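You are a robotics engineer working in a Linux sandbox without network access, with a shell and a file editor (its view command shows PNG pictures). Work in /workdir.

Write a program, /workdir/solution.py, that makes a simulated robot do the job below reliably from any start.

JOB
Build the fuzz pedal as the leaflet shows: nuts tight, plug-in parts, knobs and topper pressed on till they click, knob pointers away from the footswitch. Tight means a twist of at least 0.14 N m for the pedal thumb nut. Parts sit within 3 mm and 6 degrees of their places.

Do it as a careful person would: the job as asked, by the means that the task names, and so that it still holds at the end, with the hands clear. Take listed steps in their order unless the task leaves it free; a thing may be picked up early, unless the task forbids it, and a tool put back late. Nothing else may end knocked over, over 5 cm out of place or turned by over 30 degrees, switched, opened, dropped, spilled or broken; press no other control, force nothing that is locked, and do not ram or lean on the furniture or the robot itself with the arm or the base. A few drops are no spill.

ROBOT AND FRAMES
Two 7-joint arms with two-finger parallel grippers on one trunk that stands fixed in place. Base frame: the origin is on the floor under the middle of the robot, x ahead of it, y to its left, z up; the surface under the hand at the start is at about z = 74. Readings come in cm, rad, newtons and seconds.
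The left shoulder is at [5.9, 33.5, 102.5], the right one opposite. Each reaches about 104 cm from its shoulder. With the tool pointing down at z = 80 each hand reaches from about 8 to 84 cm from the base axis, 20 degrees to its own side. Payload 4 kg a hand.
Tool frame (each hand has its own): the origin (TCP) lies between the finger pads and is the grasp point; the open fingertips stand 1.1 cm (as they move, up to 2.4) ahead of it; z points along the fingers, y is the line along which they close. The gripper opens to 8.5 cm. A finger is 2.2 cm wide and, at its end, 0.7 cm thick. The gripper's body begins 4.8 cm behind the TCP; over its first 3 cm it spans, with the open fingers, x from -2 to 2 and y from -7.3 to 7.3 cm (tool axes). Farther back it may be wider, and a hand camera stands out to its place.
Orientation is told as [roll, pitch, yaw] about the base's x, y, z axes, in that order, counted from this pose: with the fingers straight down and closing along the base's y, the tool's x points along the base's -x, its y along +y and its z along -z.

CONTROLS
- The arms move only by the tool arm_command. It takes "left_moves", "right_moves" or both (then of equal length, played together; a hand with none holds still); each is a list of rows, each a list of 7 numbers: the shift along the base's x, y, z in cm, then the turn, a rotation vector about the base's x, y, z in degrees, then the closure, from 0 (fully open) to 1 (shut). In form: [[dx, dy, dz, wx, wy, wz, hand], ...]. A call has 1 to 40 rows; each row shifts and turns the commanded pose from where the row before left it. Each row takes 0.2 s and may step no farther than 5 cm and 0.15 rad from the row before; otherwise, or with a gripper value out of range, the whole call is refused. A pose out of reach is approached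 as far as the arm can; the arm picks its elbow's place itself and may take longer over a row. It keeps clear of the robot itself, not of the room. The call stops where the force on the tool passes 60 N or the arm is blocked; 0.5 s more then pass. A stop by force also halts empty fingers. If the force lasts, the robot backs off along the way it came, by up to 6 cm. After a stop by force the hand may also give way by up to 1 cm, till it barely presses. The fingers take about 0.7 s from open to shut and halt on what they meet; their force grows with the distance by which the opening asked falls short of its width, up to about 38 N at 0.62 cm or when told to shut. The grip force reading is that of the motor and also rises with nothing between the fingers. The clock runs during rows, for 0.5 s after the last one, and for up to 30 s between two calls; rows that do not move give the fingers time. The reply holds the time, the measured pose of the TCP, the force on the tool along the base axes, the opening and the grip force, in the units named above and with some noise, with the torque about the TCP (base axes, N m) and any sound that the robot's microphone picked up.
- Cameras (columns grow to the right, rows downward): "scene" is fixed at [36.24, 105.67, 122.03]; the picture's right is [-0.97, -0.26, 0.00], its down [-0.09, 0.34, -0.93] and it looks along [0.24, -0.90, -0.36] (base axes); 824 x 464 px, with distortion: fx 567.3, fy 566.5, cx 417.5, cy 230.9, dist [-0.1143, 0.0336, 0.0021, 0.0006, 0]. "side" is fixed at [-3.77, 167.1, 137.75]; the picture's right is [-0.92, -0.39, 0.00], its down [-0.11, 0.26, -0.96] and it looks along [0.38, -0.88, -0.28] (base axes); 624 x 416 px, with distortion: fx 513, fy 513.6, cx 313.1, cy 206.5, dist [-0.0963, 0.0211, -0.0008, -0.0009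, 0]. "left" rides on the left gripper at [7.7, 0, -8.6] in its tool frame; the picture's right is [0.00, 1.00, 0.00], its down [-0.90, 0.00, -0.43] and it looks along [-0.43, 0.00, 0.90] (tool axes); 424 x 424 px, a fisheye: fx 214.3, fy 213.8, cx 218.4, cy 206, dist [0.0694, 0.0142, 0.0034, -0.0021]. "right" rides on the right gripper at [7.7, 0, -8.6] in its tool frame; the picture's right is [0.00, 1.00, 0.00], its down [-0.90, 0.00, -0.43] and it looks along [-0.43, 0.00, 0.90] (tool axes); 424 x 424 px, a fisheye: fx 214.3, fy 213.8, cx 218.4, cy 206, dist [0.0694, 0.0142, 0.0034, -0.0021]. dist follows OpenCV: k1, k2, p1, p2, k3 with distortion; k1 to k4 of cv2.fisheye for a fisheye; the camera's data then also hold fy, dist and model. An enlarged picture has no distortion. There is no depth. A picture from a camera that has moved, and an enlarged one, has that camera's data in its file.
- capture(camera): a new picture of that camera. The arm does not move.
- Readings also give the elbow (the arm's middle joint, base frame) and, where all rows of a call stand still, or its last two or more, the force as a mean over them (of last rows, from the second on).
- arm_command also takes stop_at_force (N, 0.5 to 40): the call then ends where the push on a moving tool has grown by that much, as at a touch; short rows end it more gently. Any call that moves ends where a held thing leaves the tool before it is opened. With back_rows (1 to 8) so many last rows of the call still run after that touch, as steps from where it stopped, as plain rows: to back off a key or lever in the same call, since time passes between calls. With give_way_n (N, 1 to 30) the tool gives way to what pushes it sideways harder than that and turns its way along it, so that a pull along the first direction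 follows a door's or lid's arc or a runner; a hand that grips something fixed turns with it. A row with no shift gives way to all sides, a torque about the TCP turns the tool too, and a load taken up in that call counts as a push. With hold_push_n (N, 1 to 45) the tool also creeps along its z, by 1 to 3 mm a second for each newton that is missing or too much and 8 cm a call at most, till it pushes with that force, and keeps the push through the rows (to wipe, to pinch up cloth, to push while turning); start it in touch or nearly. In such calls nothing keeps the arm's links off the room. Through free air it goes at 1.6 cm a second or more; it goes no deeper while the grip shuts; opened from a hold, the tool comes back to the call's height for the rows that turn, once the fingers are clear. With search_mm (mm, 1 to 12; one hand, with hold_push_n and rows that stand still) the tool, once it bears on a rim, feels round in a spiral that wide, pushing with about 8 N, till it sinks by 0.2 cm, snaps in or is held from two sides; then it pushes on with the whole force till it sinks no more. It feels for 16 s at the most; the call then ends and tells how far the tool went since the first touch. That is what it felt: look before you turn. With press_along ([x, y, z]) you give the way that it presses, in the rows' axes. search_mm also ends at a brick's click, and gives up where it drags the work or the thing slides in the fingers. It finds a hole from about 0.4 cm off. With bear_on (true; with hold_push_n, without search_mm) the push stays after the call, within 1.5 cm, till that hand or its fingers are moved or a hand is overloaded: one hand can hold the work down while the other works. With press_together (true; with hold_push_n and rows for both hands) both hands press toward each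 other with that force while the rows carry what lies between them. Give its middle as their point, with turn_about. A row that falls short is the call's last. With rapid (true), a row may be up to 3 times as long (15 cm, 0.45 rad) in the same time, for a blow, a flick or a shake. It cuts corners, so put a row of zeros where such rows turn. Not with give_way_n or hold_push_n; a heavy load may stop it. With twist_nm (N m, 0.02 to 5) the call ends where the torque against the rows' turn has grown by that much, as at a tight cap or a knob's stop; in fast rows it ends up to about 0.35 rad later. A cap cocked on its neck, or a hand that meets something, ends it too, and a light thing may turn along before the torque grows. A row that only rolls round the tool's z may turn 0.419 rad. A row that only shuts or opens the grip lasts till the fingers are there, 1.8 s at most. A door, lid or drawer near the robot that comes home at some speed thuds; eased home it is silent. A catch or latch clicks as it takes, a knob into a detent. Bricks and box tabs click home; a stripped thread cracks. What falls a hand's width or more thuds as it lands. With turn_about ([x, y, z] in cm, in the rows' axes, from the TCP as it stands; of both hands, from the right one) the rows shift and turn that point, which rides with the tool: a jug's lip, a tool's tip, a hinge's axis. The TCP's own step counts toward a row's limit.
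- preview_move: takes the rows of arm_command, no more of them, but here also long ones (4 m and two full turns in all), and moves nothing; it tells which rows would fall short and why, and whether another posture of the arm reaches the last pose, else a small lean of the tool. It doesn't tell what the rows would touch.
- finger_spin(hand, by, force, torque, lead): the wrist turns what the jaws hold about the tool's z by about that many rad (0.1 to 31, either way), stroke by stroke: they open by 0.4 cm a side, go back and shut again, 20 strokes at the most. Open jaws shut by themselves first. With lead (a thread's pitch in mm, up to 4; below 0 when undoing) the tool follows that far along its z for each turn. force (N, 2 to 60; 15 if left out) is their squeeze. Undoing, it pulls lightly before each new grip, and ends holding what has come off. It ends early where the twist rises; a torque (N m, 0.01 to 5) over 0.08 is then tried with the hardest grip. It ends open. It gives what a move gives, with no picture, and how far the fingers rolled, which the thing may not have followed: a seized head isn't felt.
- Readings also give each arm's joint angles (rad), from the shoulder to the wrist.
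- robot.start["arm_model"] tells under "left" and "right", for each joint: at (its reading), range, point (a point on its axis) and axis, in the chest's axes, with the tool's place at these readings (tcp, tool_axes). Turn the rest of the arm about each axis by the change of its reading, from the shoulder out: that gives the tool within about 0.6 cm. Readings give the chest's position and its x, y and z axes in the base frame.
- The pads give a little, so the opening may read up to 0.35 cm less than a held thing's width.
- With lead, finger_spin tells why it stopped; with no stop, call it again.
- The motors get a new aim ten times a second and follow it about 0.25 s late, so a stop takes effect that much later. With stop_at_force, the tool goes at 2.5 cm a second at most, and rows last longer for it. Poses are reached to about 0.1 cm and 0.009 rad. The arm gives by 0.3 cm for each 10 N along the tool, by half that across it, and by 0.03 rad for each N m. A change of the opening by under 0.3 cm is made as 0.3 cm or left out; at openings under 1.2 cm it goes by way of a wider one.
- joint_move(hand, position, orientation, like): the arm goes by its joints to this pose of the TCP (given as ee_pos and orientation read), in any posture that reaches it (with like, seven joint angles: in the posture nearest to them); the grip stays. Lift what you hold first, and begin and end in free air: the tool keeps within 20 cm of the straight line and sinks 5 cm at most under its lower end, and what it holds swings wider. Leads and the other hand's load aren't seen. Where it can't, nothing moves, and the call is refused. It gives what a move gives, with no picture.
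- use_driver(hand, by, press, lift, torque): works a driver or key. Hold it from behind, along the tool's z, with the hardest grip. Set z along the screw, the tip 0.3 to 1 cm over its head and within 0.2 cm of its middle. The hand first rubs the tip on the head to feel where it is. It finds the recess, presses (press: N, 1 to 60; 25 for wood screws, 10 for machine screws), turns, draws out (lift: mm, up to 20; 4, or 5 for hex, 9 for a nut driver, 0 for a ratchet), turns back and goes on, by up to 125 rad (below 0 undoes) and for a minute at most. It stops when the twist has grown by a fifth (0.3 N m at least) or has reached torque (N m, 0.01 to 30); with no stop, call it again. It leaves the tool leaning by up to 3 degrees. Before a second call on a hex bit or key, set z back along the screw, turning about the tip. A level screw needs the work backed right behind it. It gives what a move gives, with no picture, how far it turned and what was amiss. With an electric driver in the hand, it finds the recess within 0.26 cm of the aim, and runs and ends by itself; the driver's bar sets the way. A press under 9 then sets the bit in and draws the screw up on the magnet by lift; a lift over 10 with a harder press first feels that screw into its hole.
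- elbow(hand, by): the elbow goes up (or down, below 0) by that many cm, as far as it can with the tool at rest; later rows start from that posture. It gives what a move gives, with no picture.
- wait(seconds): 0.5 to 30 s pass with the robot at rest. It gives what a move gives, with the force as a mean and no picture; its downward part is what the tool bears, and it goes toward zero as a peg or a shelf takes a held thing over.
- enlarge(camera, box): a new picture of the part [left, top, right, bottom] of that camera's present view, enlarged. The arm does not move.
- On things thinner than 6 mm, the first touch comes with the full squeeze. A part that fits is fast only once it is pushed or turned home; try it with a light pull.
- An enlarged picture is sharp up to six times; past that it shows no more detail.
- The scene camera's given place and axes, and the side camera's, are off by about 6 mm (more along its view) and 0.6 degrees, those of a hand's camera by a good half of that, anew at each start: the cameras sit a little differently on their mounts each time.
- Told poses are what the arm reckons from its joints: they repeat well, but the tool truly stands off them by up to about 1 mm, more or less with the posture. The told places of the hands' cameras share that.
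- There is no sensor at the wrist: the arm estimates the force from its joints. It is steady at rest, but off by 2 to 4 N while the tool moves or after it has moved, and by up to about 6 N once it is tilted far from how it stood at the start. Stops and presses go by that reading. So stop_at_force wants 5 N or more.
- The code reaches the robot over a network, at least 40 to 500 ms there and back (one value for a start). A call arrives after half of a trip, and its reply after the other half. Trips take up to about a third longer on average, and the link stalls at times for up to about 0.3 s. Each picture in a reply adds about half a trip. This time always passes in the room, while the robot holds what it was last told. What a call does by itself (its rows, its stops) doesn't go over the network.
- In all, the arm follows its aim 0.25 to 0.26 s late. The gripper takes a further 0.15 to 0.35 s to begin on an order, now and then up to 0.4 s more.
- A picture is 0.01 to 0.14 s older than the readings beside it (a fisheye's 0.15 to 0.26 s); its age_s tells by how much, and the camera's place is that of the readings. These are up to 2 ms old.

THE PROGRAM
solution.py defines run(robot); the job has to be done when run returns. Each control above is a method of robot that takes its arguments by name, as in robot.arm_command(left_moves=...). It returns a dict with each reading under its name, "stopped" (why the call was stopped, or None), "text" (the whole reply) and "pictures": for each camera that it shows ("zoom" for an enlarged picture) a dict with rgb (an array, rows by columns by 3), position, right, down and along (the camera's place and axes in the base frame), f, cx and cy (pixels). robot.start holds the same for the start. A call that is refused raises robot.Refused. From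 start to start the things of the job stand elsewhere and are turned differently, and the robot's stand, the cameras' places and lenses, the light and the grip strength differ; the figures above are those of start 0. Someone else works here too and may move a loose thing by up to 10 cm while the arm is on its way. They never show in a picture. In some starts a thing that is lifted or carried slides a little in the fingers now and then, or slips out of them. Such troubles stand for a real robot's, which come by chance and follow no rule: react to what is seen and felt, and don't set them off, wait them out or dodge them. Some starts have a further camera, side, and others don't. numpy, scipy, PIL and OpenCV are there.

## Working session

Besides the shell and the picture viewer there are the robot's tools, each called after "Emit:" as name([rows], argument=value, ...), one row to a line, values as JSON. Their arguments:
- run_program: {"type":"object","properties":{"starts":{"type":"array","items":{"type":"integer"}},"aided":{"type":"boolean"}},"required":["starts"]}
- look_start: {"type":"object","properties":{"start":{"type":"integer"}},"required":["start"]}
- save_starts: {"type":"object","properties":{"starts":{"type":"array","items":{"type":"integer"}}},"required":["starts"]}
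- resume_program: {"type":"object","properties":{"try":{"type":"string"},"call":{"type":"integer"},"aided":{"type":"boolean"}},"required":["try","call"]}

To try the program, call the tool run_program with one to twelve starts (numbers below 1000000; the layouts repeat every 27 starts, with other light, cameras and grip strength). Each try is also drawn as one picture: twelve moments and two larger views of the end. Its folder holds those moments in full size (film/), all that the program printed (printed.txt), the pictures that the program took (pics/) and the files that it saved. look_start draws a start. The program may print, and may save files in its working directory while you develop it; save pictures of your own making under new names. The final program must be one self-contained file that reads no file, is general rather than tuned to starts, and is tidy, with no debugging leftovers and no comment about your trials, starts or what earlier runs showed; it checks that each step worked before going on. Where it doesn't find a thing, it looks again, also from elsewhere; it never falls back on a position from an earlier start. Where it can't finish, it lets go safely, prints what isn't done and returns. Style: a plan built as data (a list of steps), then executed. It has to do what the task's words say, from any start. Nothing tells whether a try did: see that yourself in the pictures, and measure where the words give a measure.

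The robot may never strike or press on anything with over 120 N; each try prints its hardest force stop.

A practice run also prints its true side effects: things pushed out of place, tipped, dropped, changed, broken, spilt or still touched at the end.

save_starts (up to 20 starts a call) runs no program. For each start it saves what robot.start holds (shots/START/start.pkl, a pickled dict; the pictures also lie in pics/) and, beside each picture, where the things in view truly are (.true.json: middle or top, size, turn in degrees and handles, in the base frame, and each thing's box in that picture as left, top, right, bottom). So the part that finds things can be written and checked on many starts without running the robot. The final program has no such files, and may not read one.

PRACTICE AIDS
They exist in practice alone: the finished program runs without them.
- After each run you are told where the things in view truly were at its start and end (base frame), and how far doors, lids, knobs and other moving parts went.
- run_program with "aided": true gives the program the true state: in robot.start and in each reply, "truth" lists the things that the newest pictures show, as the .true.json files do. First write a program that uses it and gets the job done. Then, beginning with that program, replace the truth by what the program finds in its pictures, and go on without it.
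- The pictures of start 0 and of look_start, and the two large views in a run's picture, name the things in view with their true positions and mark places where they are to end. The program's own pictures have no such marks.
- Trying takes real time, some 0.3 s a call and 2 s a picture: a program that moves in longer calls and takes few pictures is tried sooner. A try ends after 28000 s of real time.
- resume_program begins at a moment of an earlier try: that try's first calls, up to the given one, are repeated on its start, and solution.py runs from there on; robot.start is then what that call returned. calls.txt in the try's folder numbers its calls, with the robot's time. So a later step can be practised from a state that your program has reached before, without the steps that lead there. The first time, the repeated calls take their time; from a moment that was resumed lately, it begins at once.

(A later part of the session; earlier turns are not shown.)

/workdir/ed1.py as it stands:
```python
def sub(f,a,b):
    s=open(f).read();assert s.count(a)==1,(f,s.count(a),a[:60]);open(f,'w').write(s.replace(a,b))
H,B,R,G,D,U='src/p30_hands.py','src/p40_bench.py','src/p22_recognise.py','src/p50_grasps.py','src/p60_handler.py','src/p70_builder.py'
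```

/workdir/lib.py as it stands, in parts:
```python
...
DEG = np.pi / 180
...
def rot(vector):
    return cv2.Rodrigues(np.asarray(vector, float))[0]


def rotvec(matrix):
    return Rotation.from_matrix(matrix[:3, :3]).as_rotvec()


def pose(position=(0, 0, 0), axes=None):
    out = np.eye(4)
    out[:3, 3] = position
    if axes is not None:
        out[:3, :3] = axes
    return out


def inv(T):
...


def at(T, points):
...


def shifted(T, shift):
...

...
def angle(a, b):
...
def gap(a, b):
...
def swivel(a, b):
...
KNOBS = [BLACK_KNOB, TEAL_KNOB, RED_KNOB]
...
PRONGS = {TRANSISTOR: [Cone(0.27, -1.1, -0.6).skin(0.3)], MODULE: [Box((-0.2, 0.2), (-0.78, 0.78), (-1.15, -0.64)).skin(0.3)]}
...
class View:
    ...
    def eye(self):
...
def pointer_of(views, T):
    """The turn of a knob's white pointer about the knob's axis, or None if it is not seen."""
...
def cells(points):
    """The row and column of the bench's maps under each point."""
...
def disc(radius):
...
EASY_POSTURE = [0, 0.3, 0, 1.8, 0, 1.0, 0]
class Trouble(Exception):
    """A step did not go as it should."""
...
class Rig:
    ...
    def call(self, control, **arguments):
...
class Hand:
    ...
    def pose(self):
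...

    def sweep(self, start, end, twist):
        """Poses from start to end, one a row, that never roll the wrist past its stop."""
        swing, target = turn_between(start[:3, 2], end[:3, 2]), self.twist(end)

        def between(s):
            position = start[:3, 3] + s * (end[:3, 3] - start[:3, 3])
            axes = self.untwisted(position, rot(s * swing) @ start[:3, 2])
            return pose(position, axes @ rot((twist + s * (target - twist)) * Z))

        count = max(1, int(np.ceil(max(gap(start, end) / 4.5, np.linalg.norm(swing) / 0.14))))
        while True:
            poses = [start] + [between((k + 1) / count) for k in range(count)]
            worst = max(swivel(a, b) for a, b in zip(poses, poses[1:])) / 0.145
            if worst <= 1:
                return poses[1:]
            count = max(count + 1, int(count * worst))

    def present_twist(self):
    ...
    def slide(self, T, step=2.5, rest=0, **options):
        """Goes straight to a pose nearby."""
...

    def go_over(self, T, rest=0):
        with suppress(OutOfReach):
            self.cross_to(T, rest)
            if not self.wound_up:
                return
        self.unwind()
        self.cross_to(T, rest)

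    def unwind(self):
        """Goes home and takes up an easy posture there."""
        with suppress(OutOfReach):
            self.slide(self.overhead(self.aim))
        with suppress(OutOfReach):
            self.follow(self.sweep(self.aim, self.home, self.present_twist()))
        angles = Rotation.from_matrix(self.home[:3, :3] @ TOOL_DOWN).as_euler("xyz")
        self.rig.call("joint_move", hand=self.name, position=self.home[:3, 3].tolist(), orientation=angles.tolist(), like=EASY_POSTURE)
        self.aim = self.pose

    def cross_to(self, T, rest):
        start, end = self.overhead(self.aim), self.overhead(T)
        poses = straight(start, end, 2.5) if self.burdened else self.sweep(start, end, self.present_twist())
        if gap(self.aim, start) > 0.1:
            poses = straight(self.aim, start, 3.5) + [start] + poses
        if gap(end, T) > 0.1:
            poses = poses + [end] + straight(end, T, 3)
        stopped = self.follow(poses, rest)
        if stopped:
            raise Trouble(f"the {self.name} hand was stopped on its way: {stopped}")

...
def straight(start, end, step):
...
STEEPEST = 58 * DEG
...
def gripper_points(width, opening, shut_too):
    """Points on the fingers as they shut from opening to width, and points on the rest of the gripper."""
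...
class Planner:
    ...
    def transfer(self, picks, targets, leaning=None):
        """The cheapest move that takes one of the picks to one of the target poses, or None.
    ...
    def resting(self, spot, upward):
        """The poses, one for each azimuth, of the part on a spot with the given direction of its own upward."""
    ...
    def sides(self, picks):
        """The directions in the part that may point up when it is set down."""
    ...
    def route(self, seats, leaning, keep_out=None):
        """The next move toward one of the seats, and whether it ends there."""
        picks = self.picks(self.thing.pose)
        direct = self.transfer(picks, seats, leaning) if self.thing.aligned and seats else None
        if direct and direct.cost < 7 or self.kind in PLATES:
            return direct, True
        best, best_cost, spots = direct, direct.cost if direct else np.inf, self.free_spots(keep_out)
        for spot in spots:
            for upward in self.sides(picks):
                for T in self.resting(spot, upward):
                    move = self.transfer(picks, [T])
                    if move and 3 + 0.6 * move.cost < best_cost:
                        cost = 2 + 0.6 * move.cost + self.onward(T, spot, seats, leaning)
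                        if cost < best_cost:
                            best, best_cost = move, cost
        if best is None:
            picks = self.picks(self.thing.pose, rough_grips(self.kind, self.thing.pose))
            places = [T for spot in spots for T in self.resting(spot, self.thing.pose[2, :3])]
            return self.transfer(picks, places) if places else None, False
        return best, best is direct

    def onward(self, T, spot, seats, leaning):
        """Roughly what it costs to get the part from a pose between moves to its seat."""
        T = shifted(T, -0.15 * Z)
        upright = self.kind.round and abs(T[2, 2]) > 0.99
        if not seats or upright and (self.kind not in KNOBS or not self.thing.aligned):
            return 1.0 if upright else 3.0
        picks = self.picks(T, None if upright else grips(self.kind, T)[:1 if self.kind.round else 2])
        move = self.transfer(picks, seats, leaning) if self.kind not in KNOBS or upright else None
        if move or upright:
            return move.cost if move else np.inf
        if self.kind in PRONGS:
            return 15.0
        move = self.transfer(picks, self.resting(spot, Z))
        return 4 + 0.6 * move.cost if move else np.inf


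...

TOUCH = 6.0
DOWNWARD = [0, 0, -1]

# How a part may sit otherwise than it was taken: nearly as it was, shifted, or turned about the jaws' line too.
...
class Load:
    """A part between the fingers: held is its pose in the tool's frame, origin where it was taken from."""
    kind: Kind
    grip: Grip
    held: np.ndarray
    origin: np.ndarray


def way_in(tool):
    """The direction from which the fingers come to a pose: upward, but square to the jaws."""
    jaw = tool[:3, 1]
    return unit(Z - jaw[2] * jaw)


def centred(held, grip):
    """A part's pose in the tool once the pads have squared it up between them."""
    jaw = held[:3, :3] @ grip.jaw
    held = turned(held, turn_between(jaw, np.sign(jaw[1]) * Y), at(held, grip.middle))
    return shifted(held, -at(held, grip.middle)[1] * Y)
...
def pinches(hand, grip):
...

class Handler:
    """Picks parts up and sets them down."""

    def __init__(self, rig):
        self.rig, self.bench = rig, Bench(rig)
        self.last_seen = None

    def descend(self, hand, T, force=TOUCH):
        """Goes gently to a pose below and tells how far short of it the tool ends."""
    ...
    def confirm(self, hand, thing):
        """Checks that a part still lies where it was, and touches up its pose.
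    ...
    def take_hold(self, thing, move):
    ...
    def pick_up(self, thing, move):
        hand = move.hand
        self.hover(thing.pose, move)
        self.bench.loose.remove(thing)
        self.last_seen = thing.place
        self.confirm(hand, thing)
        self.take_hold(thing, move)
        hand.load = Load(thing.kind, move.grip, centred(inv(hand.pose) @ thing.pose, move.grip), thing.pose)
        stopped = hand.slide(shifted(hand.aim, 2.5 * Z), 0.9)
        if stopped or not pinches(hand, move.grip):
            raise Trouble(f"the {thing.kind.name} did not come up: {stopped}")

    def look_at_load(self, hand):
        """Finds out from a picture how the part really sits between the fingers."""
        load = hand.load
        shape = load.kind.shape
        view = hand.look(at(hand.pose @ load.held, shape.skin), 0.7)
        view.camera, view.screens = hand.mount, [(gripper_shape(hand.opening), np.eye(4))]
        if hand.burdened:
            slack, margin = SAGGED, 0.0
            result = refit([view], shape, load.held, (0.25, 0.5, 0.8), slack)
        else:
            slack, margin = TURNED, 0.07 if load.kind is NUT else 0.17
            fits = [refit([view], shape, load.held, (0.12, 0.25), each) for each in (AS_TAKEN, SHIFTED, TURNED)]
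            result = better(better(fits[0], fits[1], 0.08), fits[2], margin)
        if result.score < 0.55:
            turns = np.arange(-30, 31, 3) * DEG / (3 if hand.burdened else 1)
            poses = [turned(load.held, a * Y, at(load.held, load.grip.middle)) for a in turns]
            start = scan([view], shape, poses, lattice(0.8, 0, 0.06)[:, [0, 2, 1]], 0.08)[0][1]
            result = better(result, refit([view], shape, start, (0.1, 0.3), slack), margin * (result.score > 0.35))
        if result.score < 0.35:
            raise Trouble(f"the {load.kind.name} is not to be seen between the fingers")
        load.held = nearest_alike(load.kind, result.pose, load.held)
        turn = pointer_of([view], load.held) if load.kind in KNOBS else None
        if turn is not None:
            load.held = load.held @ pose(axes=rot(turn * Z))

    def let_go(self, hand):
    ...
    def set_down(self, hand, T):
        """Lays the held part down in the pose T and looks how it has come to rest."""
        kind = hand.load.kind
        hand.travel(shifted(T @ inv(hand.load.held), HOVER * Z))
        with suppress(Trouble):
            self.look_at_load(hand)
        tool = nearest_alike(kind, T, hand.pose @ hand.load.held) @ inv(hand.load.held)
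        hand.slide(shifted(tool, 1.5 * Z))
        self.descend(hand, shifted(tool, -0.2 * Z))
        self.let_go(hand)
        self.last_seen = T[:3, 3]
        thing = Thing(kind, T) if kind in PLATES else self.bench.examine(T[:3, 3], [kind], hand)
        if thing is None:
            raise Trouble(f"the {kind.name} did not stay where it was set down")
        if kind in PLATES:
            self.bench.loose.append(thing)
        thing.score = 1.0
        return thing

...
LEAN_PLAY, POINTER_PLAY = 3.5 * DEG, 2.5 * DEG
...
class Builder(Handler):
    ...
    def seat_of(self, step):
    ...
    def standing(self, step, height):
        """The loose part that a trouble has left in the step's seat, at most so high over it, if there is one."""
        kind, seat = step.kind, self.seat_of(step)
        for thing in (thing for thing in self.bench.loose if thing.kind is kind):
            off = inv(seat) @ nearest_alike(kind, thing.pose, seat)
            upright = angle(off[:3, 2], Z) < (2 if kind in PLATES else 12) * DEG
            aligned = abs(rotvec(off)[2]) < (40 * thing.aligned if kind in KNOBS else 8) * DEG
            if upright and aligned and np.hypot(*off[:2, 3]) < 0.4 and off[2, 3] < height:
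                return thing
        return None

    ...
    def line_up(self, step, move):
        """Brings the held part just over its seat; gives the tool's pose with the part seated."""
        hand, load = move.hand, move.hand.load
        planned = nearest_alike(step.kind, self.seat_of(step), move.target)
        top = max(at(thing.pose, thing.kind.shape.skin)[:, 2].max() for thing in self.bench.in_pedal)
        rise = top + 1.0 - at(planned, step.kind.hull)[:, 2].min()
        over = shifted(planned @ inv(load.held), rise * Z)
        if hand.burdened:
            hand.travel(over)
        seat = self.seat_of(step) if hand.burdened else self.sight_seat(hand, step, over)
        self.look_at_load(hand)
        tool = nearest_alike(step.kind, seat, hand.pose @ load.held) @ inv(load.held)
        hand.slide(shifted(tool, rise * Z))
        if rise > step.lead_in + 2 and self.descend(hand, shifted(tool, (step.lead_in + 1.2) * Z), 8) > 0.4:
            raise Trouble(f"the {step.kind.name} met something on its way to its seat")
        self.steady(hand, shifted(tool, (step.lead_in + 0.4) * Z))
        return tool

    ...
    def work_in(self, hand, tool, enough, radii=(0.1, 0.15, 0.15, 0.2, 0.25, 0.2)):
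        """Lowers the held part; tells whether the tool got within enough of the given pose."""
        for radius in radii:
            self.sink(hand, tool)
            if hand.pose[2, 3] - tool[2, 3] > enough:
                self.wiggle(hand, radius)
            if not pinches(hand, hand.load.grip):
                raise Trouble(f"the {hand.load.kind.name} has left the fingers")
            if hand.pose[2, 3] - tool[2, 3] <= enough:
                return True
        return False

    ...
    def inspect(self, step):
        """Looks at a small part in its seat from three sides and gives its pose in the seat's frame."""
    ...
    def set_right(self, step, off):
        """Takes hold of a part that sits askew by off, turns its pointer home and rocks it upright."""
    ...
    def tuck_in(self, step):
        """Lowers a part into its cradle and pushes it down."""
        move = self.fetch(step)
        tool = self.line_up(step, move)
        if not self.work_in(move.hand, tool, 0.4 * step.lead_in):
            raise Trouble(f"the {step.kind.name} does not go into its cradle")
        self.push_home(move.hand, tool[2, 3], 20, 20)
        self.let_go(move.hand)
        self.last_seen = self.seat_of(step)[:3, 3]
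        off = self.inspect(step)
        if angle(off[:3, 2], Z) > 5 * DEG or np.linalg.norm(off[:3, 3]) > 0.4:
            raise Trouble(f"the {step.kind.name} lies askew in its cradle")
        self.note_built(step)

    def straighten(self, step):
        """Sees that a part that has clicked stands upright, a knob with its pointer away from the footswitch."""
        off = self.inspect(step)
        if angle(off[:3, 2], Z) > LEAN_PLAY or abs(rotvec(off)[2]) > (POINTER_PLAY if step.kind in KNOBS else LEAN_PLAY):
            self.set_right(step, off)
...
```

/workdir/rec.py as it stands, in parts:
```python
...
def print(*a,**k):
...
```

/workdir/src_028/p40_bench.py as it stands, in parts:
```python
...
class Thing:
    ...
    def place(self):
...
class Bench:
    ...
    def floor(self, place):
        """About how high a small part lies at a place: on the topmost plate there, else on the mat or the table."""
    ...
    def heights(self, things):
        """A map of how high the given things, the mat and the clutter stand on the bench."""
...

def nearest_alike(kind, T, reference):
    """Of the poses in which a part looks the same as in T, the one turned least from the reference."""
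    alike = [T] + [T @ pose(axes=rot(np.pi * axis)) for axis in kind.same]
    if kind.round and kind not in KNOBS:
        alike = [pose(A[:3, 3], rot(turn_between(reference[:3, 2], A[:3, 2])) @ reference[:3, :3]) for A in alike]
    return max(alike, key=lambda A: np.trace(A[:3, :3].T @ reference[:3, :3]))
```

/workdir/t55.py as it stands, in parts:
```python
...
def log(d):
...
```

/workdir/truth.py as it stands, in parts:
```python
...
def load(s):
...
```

```bash
cd /workdir && show(){ grep -n "$2" -B$3 runs/$1/dev.txt | grep -v "cross_to<travel" | cut -c1-200; }; show 028_start25 "did not get" 7 ; echo; show 028_start26 "did not get" 8; echo; show 028_start5 "did not get" 8
```

```text
258-  263 t606 confirm<pick_up r [ 69.65 -41.3   87.74] F [ 0.3  1.8 -0.8] w 3.23  
259-  264 fit confirm module 0.54 n240 d [ 0.089  0.121 -0.134] r [-0.  -0.  -0.1] at [ 70.117 -39.554  75.547]
260-  265 t610 steady<take_hold r [ 69.76 -41.17  79.71] F [-0.3  1.  -0.1] w 3.23  
261-  266 t612 steady<take_hold r [ 69.49 -41.36  79.74] F [0.1 1.3 1.5] w 3.23  
262-  267 t614 descend<take_hold r [ 69.52 -41.29  77.57] F [-0.1  1.6  0.7] w 3.23  
263-  268 t615 set_opening<take_hold r [ 69.5  -41.29  77.56] F [-0.1  1.6  0.7] w 0.0  
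264:!! Trying to press the module: the fingers did not get the module.
--
371-== step 11 press the transistor
372-PICK transistor [61.95  -0.681 75.301] t90 r c3.1 138/0>-45/0 (0.00,0.00) w1.68 -> [ 59.5   -42.5    75.751] t90
374-  372 fit confirm transistor 0.71 n134 d [-0.046 -0.001 -0.   ] r [ 0.  -0.  -0.3] at [61.904 -0.681 75.301]
375-  373 t872 steady<take_hold r [61.76 -0.88 80.04] F [0.5 1.1 1.9] w 2.69  
376-  374 t874 descend<take_hold r [61.71 -0.92 77.82] F [0.6 0.4 1.6] w 2.69  
377-  375 t875 set_opening<take_hold r [61.71 -0.92 77.9 ] F [0.6 0.3 2.7] w 1.22 T[61.7,-1.1,75.6]^77 
378:!! Trying to press the transistor: the fingers did not get the transistor.
--
384-  379 rec [62.  -0.7] transistor 0.64 t90; 3.2s
385-PICK transistor [61.803 -0.752 75.601] t90 r c0.4 47/-5>-120/-5 (-0.15,0.30) w0.95 -> [ 59.5   -42.5    75.751] t90
387-  385 fit confirm transistor 0.64 n140 d [ 0.081  0.166 -0.   ] r [-0.  0.  1.] at [61.884 -0.586 75.601]
388-  386 t909 steady<take_hold r [62.12 -0.36 80.  ] F [0.6 0.4 1.4] w 2.01  
389-  387 t911 descend<take_hold r [62.15 -0.3  77.74] F [0.7 1.  1.5] w 2.01  
390-  388 t912 set_opening<take_hold r [62.25 -0.24 78.15] F [1.8 1.4 4.3] w 0.0 T[61.8,-1.1,75.6]^90 
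391:!! Trying to press the transistor: the fingers did not get the transistor.
--
397-  392 rec [61.8 -0.8] transistor 0.62 t89; 3.4s
398-PICK transistor [61.826 -0.729 75.301] t90 r c3.1 139/0>-30/0 (0.00,0.00) w1.68 -> [ 59.5   -42.5    75.751] t90
400-  398 fit confirm transistor 0.71 n134 d [-0.059  0.009 -0.   ] r [-0.   0.  -0.6] at [61.767 -0.72  75.301]
401-  399 t947 steady<take_hold r [61.52 -0.94 80.  ] F [0.  1.1 1.5] w 2.69  
402-  400 t948 descend<take_hold r [61.51 -0.92 77.81] F [0.3 1.2 2.3] w 2.69  
403-  401 t950 set_opening<take_hold r [61.59 -0.86 78.18] F [0.8 1.  1.4] w 0.0 T[61.7,-1.1,75.6]^90 stopped in row 1 (right hand): the held thing left the tool; the commanded pose is now the measure
404:!! Trying to press the transistor: the fingers did not get the transistor.

350-STATE 9 call 356 real 1335 cpu 173
351-== step 9 press the transistor
352-PICK transistor [ 59.945 -18.355  75.609] t90 r c7.8 146/5>-15/5 (0.90,0.00) w1.68 -> [ 63.    -32.     75.759] t90
354-  358 fit confirm transistor 0.64 n134 d [-0.043  0.024 -0.   ] r [ 0.  -0.   0.2] at [ 59.903 -18.33   75.609]
355-  359 t762 steady<take_hold r [ 60.68 -19.25  80.14] F [-1.2  1.9  1.2] w 2.27  
356-  360 t764 descend<take_hold r [ 60.66 -19.25  77.85] F [-0.7  0.8  1.1] w 2.27  
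357-  361 t765 set_opening<take_hold r [ 60.75 -19.24  78.25] F [0.7 0.8 3.3] w 0.0 T[59.6,-18.8,75.6]^90 stopped in row 1 (right hand): the force on the tool passed its limit at 60 N (the readings ar
358:!! Trying to press the transistor: the fingers did not get the transistor.

343-== step 9 press the transistor
344-PICK transistor [ 59.762 -13.145  75.601] t90 r c7.6 146/5>44/5 (0.90,0.00) w1.68 -> [ 58.    -28.5    75.751] t90
346-  355 fit confirm transistor 0.62 n119 d [-0.024  0.022 -0.   ] r [ 0.  -0.   0.7] at [ 59.739 -13.123  75.601]
347-  356 t806 steady<take_hold r [ 60.72 -13.61  80.22] F [0.8 1.1 0.5] w 2.12  
348-  357 t808 steady<take_hold r [ 60.83 -13.51  80.11] F [-0.3  0.2 -0.3] w 2.12  
349-  358 t810 descend<take_hold r [ 60.79 -13.53  77.94] F [-0.2  0.2  0.6] w 2.12  
350-  359 t812 set_opening<take_hold r [ 60.9  -13.57  78.33] F [0.2 1.2 2.1] w 0.0 T[60.4,-12.7,75.6]^90 stopped in row 1 (right hand): the held thing left the tool; the commanded pose is now the mea
351:!! Trying to press the transistor: the fingers did not get the transistor.
```

```bash
cd /workdir && show(){ grep -n "$2" -B$3 runs/$1/dev.txt | grep -v "cross_to<travel" | cut -c1-170; }; show 028_start5 "does not find its way" 46 | grep -v "push_home" ; echo; show 028_start3 "does not go into its cradle" 30; awk '/^== step 28/{on=1} on' runs/028_start1/dev.txt | grep "PICK\|pointer\|look_at_load\|push_home\|wiggle\|INSPECT" | cut -c1-150
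```

```text
743-== step 24 press the black knob
744-PICK black knob [ 82.573 -30.909  75.991] t0 r c1.5 60/30>-10/30 (-0.60,0.60) w2.12 -> [76.111  1.021 81.732] t0
746-  678 fit confirm black knob 0.66 n126 d [ 0.035 -0.    -0.   ] r [0. 0. 0.] at [ 82.608 -30.909  75.991]
747-  679 t2160 steady<take_hold r [ 82.42 -31.22  79.78] F [ 0.1 -0.8  2.2] w 3.05  
748-  680 t2162 steady<take_hold r [ 82.44 -31.23  80.04] F [0.4 0.2 2. ] w 3.05  
749-  681 t2164 descend<take_hold r [ 82.38 -31.25  77.77] F [-0.1 -0.8  1.4] w 3.05  
750-  682 t2166 set_opening<take_hold r [ 82.4  -31.27  77.82] F [ 0.  -0.9  1.8] w 2.12  
751-  683 t2167 pick_up<_rpick r [ 82.39 -31.27  80.33] F [ 0.4 -0.7  0.3] w 2.12  
753-  686 fit sight_pedal S:face plate 0.92 n172 d [-0.008 -0.011 -0.002] r [ 0. -0. -0.] at [72.552 -2.441 76.23 ]
754-  687 t2175 sight_seat<line_up r [68.78  2.2  86.25] F [1.2 0.3 3.4] w 2.12  
755-  688 fit sight_seat T:black knob 0.82 n298 d [ 0.002 -0.052 -0.044] r [ 0.  0. -0.] at [76.105  0.957 76.187]
756-  689 fit look_at_load black knob 0.53 n106 d [-0.022  0.001 -0.014] r [-0. -0. -0.] at [-0.57   0.001  1.78 ]
757-  689 fit look_at_load black knob 0.53 n106 d [ 0.097 -0.009 -0.128] r [ 0. -0.  0.] at [-0.45  -0.009  1.666]
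758-  689 fit look_at_load black knob 0.69 n107 d [ 0.071 -0.005 -0.125] r [-0.1 -1.4 -0.1] at [-0.477 -0.005  1.669]
759-  689 fit look_at_load black knob 0.77 n104 d [ 0.048 -0.008 -0.065] r [ 0.1 -0.2  0. ] at [-0.618 -0.008  1.67 ]
760-  689 pointer look_at_load -0.3
761-  690 t2177 line_up<plug_in r [75.56  1.08 86.14] F [ 0.9 -1.1  1.7] w 2.12  
762-  691 t2179 steady<line_up r [75.5   1.02 84.54] F [-0.6 -0.7  1.7] w 2.12  
763-  692 t2181 steady<line_up r [75.58  1.05 84.81] F [ 0.8 -1.9  3.3] w 2.12  
764-  693 t2183 descend<sink r [75.55  1.1  84.49] F [-0.3 -0.9  3.7] w 2.12  stopped in row 3 (right hand): FORCE
769-  698 t2194 wiggle<plug_in r [75.55  1.09 84.49] F [ 0.4 -0.7  6.2] w 2.12  
774-  703 t2205 wiggle<plug_in r [75.54  1.08 84.48] F [-1.9 -1.   6.1] w 2.12  
779-  708 t2216 wiggle<plug_in r [75.52  1.06 84.48] F [-3.2  0.1  6.7] w 2.12  
784-  713 t2227 wiggle<plug_in r [75.47  0.95 84.45] F [-1.2 -0.4  5.8] w 2.12  
789:!! Trying to press the black knob: the black knob does not find its way in.

448-   T germanium transistor [73.2, -3.4, 78.6] 87.0 2
449-STATE 13 call 433 real 1970 cpu 194
450-== step 13 tuck in the battery
451-PICK battery [ 60.771 -30.386  75.906] t0 r c3.2 -63/15>0/15 (0.45,-0.30) w4.80 -> [69.986 -7.54  78.423] t0
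453-  435 fit confirm battery 0.72 n221 d [0.038 0.017 0.   ] r [-0. -0. -0.] at [ 60.81  -30.369  75.906]
454-  436 t907 steady<take_hold r [ 60.42 -29.4   80.34] F [1.9 0.4 1.8] w 5.77  
455-  437 t908 descend<take_hold r [ 60.42 -29.41  78.07] F [ 0.9  0.2 -0.5] w 5.77  
456-  438 t910 set_opening<take_hold r [ 60.43 -29.4   78.13] F [ 1.1 -0.8 -0.2] w 4.79 T[60.9,-30.4,76.0]^0 
457-  439 t912 pick_up<_rpick r [ 60.48 -29.35  80.6 ] F [ 1.6 -1.2 -0.2] w 4.79 T[61.0,-30.3,78.4]^0 
459-  442 fit sight_pedal S:circuit board 0.85 n460 d [-0.011 -0.019 -0.014] r [-0. -0.  0.] at [72.575 -7.559 76.2  ]
460-  443 fit look_at_load battery 0.54 n193 d [0.008 0.    0.011] r [ 0.  0. -0.] at [0.41  0.    2.432]
461-  443 fit look_at_load battery 0.63 n191 d [-0.08  -0.006  0.123] r [ 0.  0. -0.] at [ 0.322 -0.006  2.544]
462-  443 fit look_at_load battery 0.71 n191 d [-0.065 -0.003  0.115] r [ 0.1  1.9 -0.2] at [ 0.336 -0.003  2.535]
463-  444 t919 line_up<tuck_in r [69.   -7.48 86.05] F [-0.5  0.5  0.3] w 4.79 T[70.1,-7.5,83.9]^1 
464-  445 t921 descend<line_up r [68.99 -7.55 82.48] F [ 0.8  0.  -0.9] w 4.79 T[70.1,-7.6,80.3]^1 
465-  446 t923 steady<line_up r [69.01 -7.55 81.68] F [ 0.5 -0.1  1.8] w 4.79 T[70.1,-7.6,79.5]^1 
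466-  447 t924 descend<sink r [69.13 -7.48 81.2 ] F [1.4 1.7 2.2] w 4.79 T[70.2,-7.5,79.0]^1 stopped in row 2 (right hand): FORCE
467-  448 t928 wiggle<work_in r [69.14 -7.46 81.19] F [-0.3  1.7  5.8] w 4.79 T[70.2,-7.5,79.0]^1 
468-  449 t929 descend<sink r [69.13 -7.44 81.19] F [ 0.6 -0.1  0.4] w 4.79 T[70.2,-7.5,79.0]^1 stopped in row 1 (right hand): FORCE
469-  450 t933 wiggle<work_in r [69.15 -7.48 81.19] F [-0.7 -1.   6.8] w 4.79 T[70.3,-7.5,79.0]^1 
470-  451 t934 descend<sink r [69.18 -7.46 81.18] F [-1.1 -1.6 10.5] w 4.79 T[70.3,-7.5,79.0]^1 
471-  452 t938 wiggle<work_in r [69.13 -7.44 81.17] F [ 2.1 -1.1  7.2] w 4.79 T[70.2,-7.5,79.0]^1 
472-  453 t938 descend<sink r [69.15 -7.44 81.16] F [ 0.1 -1.7 11.8] w 4.79 T[70.3,-7.5,79.0]^2 
473-  454 t942 wiggle<work_in r [69.13 -7.47 81.18] F [0.7 0.3 6.6] w 4.79 T[70.2,-7.5,79.0]^1 
474-  455 t943 descend<sink r [69.14 -7.43 81.2 ] F [1.5 0.5 2. ] w 4.79 T[70.2,-7.5,79.0]^1 stopped in row 1 (right hand): FORCE
475-  456 t947 wiggle<work_in r [69.1  -7.48 81.19] F [3.1 0.3 5.6] w 4.79 T[70.2,-7.5,79.0]^1 
476-  457 t948 descend<sink r [69.08 -7.49 81.21] F [3.1 0.8 1.5] w 4.79 T[70.2,-7.5,79.0]^1 stopped in row 1 (right hand): FORCE
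477-  458 t952 wiggle<work_in r [69.12 -7.44 81.2 ] F [1.2 0.5 6.7] w 4.79 T[70.2,-7.5,79.0]^1 
478:!! Trying to tuck in the battery: the battery does not go into its cradle.
PICK red knob [ 67.021 -47.704  76.001] t0 r c0.9 -45/15>-36/15 (-0.60,0.60) w2.12 -> [ 76.063 -15.842  81.793] t0
  776 fit look_at_load red knob 0.64 n101 d [-0.017 -0.003 -0.009] r [ 0. -0.  0.] at [-0.603 -0.003  1.851]
  776 fit look_at_load red knob 0.64 n101 d [-0.031 -0.006  0.006] r [ 0. -0.  0.] at [-0.618 -0.006  1.866]
  776 fit look_at_load red knob 0.73 n101 d [ 0.005 -0.008 -0.037] r [-0.1 -1.1 -0. ] at [-0.581 -0.008  1.823]
  776 pointer look_at_load -0.0
  781 t2302 push_home<plug_in r [ 76.14 -15.91  83.62] F [-3.9 -0.6  8.1] w 2.03  
  782 t2304 push_home<plug_in r [ 76.16 -15.88  83.61] F [-4.4 -1.2 12.1] w 2.03  
  783 t2305 push_home<plug_in r [ 76.16 -15.87  83.6 ] F [-3.7 -0.4 15.8] w 2.03  
  784 t2307 push_home<plug_in r [ 76.21 -15.88  83.65] F [-3.3  0.5  6.4] w 2.03  
  793 t2322 push_home<push_with_fingertips r [ 76.84 -15.64  85.17] F [-2.3 -0.2  9.1] w 0.0  
  794 t2324 push_home<push_with_fingertips r [ 76.82 -15.65  85.16] F [-1.1  0.3 12. ] w 0.0  
  795 t2326 push_home<push_with_fingertips r [ 76.84 -15.67  85.14] F [-2.1  0.3 16. ] w 0.0  
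  796 t2328 push_home<push_with_fingertips r [ 76.76 -15.67  85.04] F [-2.1 -0.5 19.5] w 0.0  heard: snap
  797 t2329 push_home<push_with_fingertips r [ 76.8  -15.66  85.06] F [-2.1 -1.   6.8] w 0.0  
  805 pointer inspect -11.2
INSPECT red knob d [ 0.03  0.03 -0.17] r [  1.2  -1.  -11.2] lean 1.5 truth [] pedal yaw 0.4
  822 pointer inspect -4.0
INSPECT red knob d [ 0.03 -0.   -0.17] r [ 1.3 -1.3 -4. ] lean 1.9 truth [] pedal yaw 0.4
```

```bash
cd /workdir && grep -h "no longer where" runs/02[2-8]*/dev.txt | sort | uniq -c; python3 - <<'EOF'
from t55 import *
# things that jumped between two replies while no hand was near
for d in sorted(glob.glob('runs/02[3-8]*')):
    d=d[5:];prev={};out=[]
    for n,name,k,r in log(d):
        T=r.get('truth') or []
        for t in T:
            if max(t['size'])>6:
                c=np.array(t['centre']);p=prev.get(t['name'])
                if p is not None and np.linalg.norm(c[:2]-p[0][:2])>2 and abs(c[2]-p[0][2])<1 and n-p[1]<400 and min(r['left_gripper_force'],99)<5 and r['right_gripper_force']<5 and (t['name']=='pedal base' and c[0]>64 and p[0][0]>64 or t['name']!='pedal base' and c[2]<78.5 and abs(c[2]-p[0][2])<.3 and 'frame' not in t['name']):out.append((n,t['name'],p[0],c))
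                prev[t['name']]=(c,n)
    if out:print(d,out[:3])
EOF
```

```text
     10 !! Trying to lay the spacer: the spacer is no longer where it was.
      1 !! Trying to press the module: the pedal is no longer where it was.
      3 !! Trying to press the teal knob: the teal knob is no longer where it was.
      2 !! Trying to press the transistor: the transistor is no longer where it was.
      1 !! Trying to screw the thumb nut: the thumb nut is no longer where it was.
      1 !! Trying to tuck in the battery: the battery is no longer where it was.
```

View /workdir/runs/028_start5/film.png

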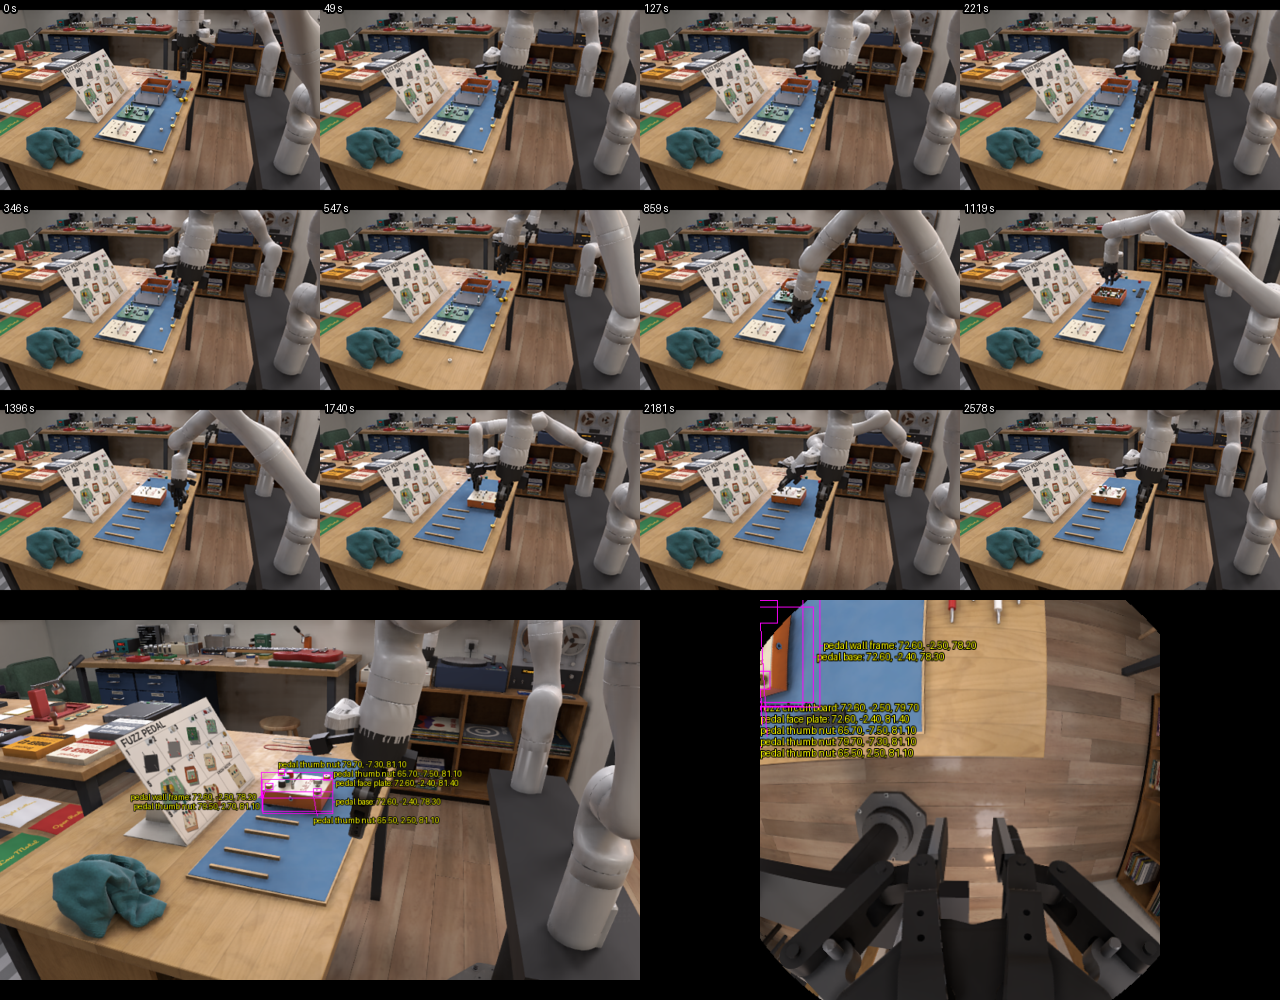

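```bash
cd /workdir
python3 - <<'EOF'
from ed1 import *
# 1. carrying low, unwinding only with an empty hand
sub(H,'''    def go_over(self, T, rest=0):
        with suppress(OutOfReach):
            self.cross_to(T, rest)
            if not self.wound_up:
                return
        self.unwind()
        self.cross_to(T, rest)
''','''    def go_over(self, T, rest=0):
        with suppress(OutOfReach):
            self.cross_to(T, rest)
            if self.load or not self.wound_up:
                return
        self.unwind()
        self.cross_to(T, rest)
''')
sub(H,'''        self.rig.call("joint_move", hand=self.name, position=self.home[:3, 3].tolist(), orientation=angles.tolist(), like=EASY_POSTURE)
        self.aim = self.pose
''','''        with suppress(Trouble):
            self.rig.call("joint_move", hand=self.name, position=self.home[:3, 3].tolist(), orientation=angles.tolist(), like=EASY_POSTURE)
        self.aim = self.pose
''')
sub(H,'''        poses = straight(start, end, 2.5) if self.burdened else self.sweep(start, end, self.present_twist())
        if gap(self.aim, start) > 0.1:''','''        poses = straight(start, end, 2.5) if self.burdened else self.sweep(start, end, self.present_twist())
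        if self.load and not self.burdened:
            start, *poses = self.load.lowered([start] + poses, self.aim[2, 3], T[2, 3])
            end = poses[-1]
        if gap(self.aim, start) > 0.1:''')
sub(D,'''    """A part between the fingers: held is its pose in the tool's frame, origin where it was taken from."""
    kind: Kind
    grip: Grip
    held: np.ndarray
    origin: np.ndarray
''','''    """A part between the fingers: held is its pose in the tool's frame, origin where it was taken from."""
    kind: Kind
    grip: Grip
    held: np.ndarray
    origin: np.ndarray
    skyline: np.ndarray

    def lowered(self, poses, first, last):
        """A way through the air, brought down to keep just well over what is below; first and last are its ends' least heights."""
        points = np.concatenate([*gripper_points(self.grip.width, self.grip.width, False), at(self.held, self.kind.hull)])
        spare = np.array([(p[:, 2] - self.skyline[cells(p)]).min() - HEADROOM for p in (at(T, points) for T in poses)])
        spare = ndimage.minimum_filter1d(spare, 3, mode="nearest")
        spare[[0, -1]] = np.minimum(spare[[0, -1]], [poses[0][2, 3] - first, poses[-1][2, 3] - last])
        rows = np.arange(len(poses))
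        drops = (np.maximum(spare, 0) + 0.8 * abs(rows[:, None] - rows)).min(1)
        return [shifted(T, -drop * Z) for T, drop in zip(poses, drops)]
''')
sub(D,"TOUCH = 6.0\n","TOUCH = 6.0\nHEADROOM = 2.2\n")
sub(D,'''        hand.load = Load(thing.kind, move.grip, centred(inv(hand.pose) @ thing.pose, move.grip), thing.pose)
''','''        hand.load = Load(thing.kind, move.grip, centred(inv(hand.pose) @ thing.pose, move.grip), thing.pose, skyline)
''')
sub(D,'''        self.last_seen = thing.place
        self.confirm(hand, thing)
        self.take_hold(thing, move)
        hand.load''','''        self.last_seen = thing.place
        skyline = cv2.dilate(np.maximum(self.bench.heights(self.bench.things), np.float32(self.bench.mat.place[2] + 0.8)), disc(2.0))
        self.confirm(hand, thing)
        self.take_hold(thing, move)
        hand.load''')
# 2. the pointer counts only at the seat; no wide swings
sub(D,'''        """Finds out from a picture how the part really sits between the fingers."""''','''        """Finds out from a picture, which it gives, how the part really sits between the fingers."""''')
sub(D,'''        load.held = nearest_alike(load.kind, result.pose, load.held)
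        turn = pointer_of([view], load.held) if load.kind in KNOBS else None
        if turn is not None:
            load.held = load.held @ pose(axes=rot(turn * Z))
''','''        load.held = nearest_alike(load.kind, result.pose, load.held)
        return view
''')
sub(D,'''        tool = nearest_alike(kind, T, hand.pose @ hand.load.held) @ inv(hand.load.held)
        hand.slide(shifted(tool, 1.5 * Z))
''','''        tool = nearest_alike(kind, T, hand.pose @ hand.load.held) @ inv(hand.load.held)
        if not hand.within_easy_turn(tool):
            part = hand.aim @ hand.load.held
            tool = shifted(hand.aim, (at(T, kind.hull)[:, 2].min() - at(part, kind.hull)[:, 2].min()) * Z)
        hand.slide(shifted(tool, 1.5 * Z))
''')
sub(H,'''    def sweep(self, start, end, twist):''','''    def within_easy_turn(self, T):
        """Whether the tool can simply turn from where it is to a pose nearby."""
        return swivel(self.aim, T) < 25 * DEG and angle(T[:3, 2], -Z) < STEEPEST + 7 * DEG

    def sweep(self, start, end, twist):''')
sub(U,'''        self.look_at_load(hand)
        tool = nearest_alike(step.kind, seat, hand.pose @ load.held) @ inv(load.held)
        hand.slide(shifted(tool, rise * Z))
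''','''        view = self.look_at_load(hand)
        if step.kind in KNOBS:
            load.held = load.held @ pose(axes=rot((pointer_of([view], load.held) or 0) * Z))
        tool = nearest_alike(step.kind, seat, hand.pose @ load.held, pointer=True) @ inv(load.held)
        if not hand.within_easy_turn(tool):
            raise Trouble(f"the {step.kind.name} has turned in the fingers")
        hand.slide(shifted(tool, rise * Z))
''')
sub(U,"planned = nearest_alike(step.kind, self.seat_of(step), move.target)","planned = nearest_alike(step.kind, self.seat_of(step), move.target, pointer=True)")
sub(U,"off = inv(seat) @ nearest_alike(kind, thing.pose, seat)","off = inv(seat) @ nearest_alike(kind, thing.pose, seat, pointer=True)")
sub(B,'''def nearest_alike(kind, T, reference):
    """Of the poses in which a part looks the same as in T, the one turned least from the reference."""
    alike = [T] + [T @ pose(axes=rot(np.pi * axis)) for axis in kind.same]
    if kind.round and kind not in KNOBS:''','''def nearest_alike(kind, T, reference, pointer=False):
    """Of the poses in which a part looks the same as in T, the one turned least from the reference.

    A knob counts as round unless its pointer matters.
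    """
    alike = [T] + [T @ pose(axes=rot(np.pi * axis)) for axis in kind.same]
    if kind.round and not (pointer and kind in KNOBS):''')
# 3. never let go in the air
sub(D,'''            with suppress(Trouble):
                if hand.load and pinches(hand, hand.load.grip):
                    self.set_down(hand, shifted(hand.load.origin, 0.15 * Z))
            if hand.load:
''','''            with suppress(Trouble):
                if holds(hand):
                    self.set_down(hand, shifted(hand.load.origin, 0.15 * Z))
            if holds(hand):
                raise Trouble(f"the {hand.load.kind.name} could not be put back")
            if hand.load:
''')
sub(D,'''class Handler:''','''def holds(hand):
    return hand.load is not None and pinches(hand, hand.load.grip)


class Handler:''')
sub(D,"if stopped or not pinches(hand, move.grip):","if stopped or not holds(hand):")
sub(U,"if not pinches(hand, hand.load.grip):","if not holds(hand):")
# 4. staging of upright round parts
sub(G,'''        for spot in spots:
            for upward in self.sides(picks):
                for T in self.resting(spot, upward):
                    move = self.transfer(picks, [T])
                    if move and 3 + 0.6 * move.cost < best_cost:
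                        cost = 2 + 0.6 * move.cost + self.onward(T, spot, seats, leaning)
                        if cost < best_cost:
                            best, best_cost = move, cost
''','''        for spot, upward in itertools.product(spots, self.sides(picks)):
            poses = self.resting(spot, upward)
            all_alike = self.kind.round and self.kind not in KNOBS and abs(upward[2]) > 0.99
            for targets in [poses] if all_alike else [[T] for T in poses]:
                move = self.transfer(picks, targets)
                if move and 3 + 0.6 * move.cost < best_cost:
                    cost = 2 + 0.6 * move.cost + self.onward(move.target, spot, seats, leaning)
                    if cost < best_cost:
                        best, best_cost = move, cost
''')
sub(G,"        if not seats or upright and (self.kind not in KNOBS or not self.thing.aligned):","        if not seats or upright and not self.thing.aligned:")
sub(G,"            return move.cost if move else np.inf\n        if self.kind in PRONGS:","            return move.cost if move else 12.0\n        if self.kind in PRONGS:")
# 5. straighten again if need be
sub(U,'''        off = self.inspect(step)
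        if angle(off[:3, 2], Z) > LEAN_PLAY or abs(rotvec(off)[2]) > (POINTER_PLAY if step.kind in KNOBS else LEAN_PLAY):
            self.set_right(step, off)
            if swivel(self.inspect(step), np.eye(4)) > 4.5 * DEG:
                raise Trouble(f"the {step.kind.name} still sits askew")
''','''        off = self.inspect(step)
        for _ in range(2):
            if angle(off[:3, 2], Z) < LEAN_PLAY and abs(rotvec(off)[2]) < (POINTER_PLAY if step.kind in KNOBS else LEAN_PLAY):
                return
            self.set_right(step, off)
            off = self.inspect(step)
        if swivel(off, np.eye(4)) > 4.5 * DEG:
            raise Trouble(f"the {step.kind.name} still sits askew")
''')
EOF
grep -n "doubt" src/p40_bench.py; grep -n "def at_rest" -A16 src/p40_bench.py | head -3; python3 build.py
```

```text
35:    doubtful: bool
183:                doubt = 4 if broad[cells(place)] or off_table else 1.6 if corner or long[cells(place)] else 1
185:                    doubt = max(doubt, 3)
187:                found.append(Spot(strength / doubt / (1 + beyond / 15), place, tile.view.eye,
188:                                  {colour: mask.mean() for colour, mask in around.items()}, doubt > 1))
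193:    def examine(self, place, kinds=SMALL_KINDS, hand=None, height=None, doubt=0.0):
199:        if not fits or fits[0][1].score - doubt < LIKELY or not self.has_room(*fits[0]):
202:        thing = Thing(kind, self.at_rest(views, kind, result.pose), score=result.score - doubt)
251:                    found = self.examine(spot.place, doubt=0.06 * spot.doubtful)
219:    def at_rest(self, views, kind, T):
220-        """Sets a fitted part square on the mat or the table if it is nearly so."""
221-        upward = T[2, :3]
```

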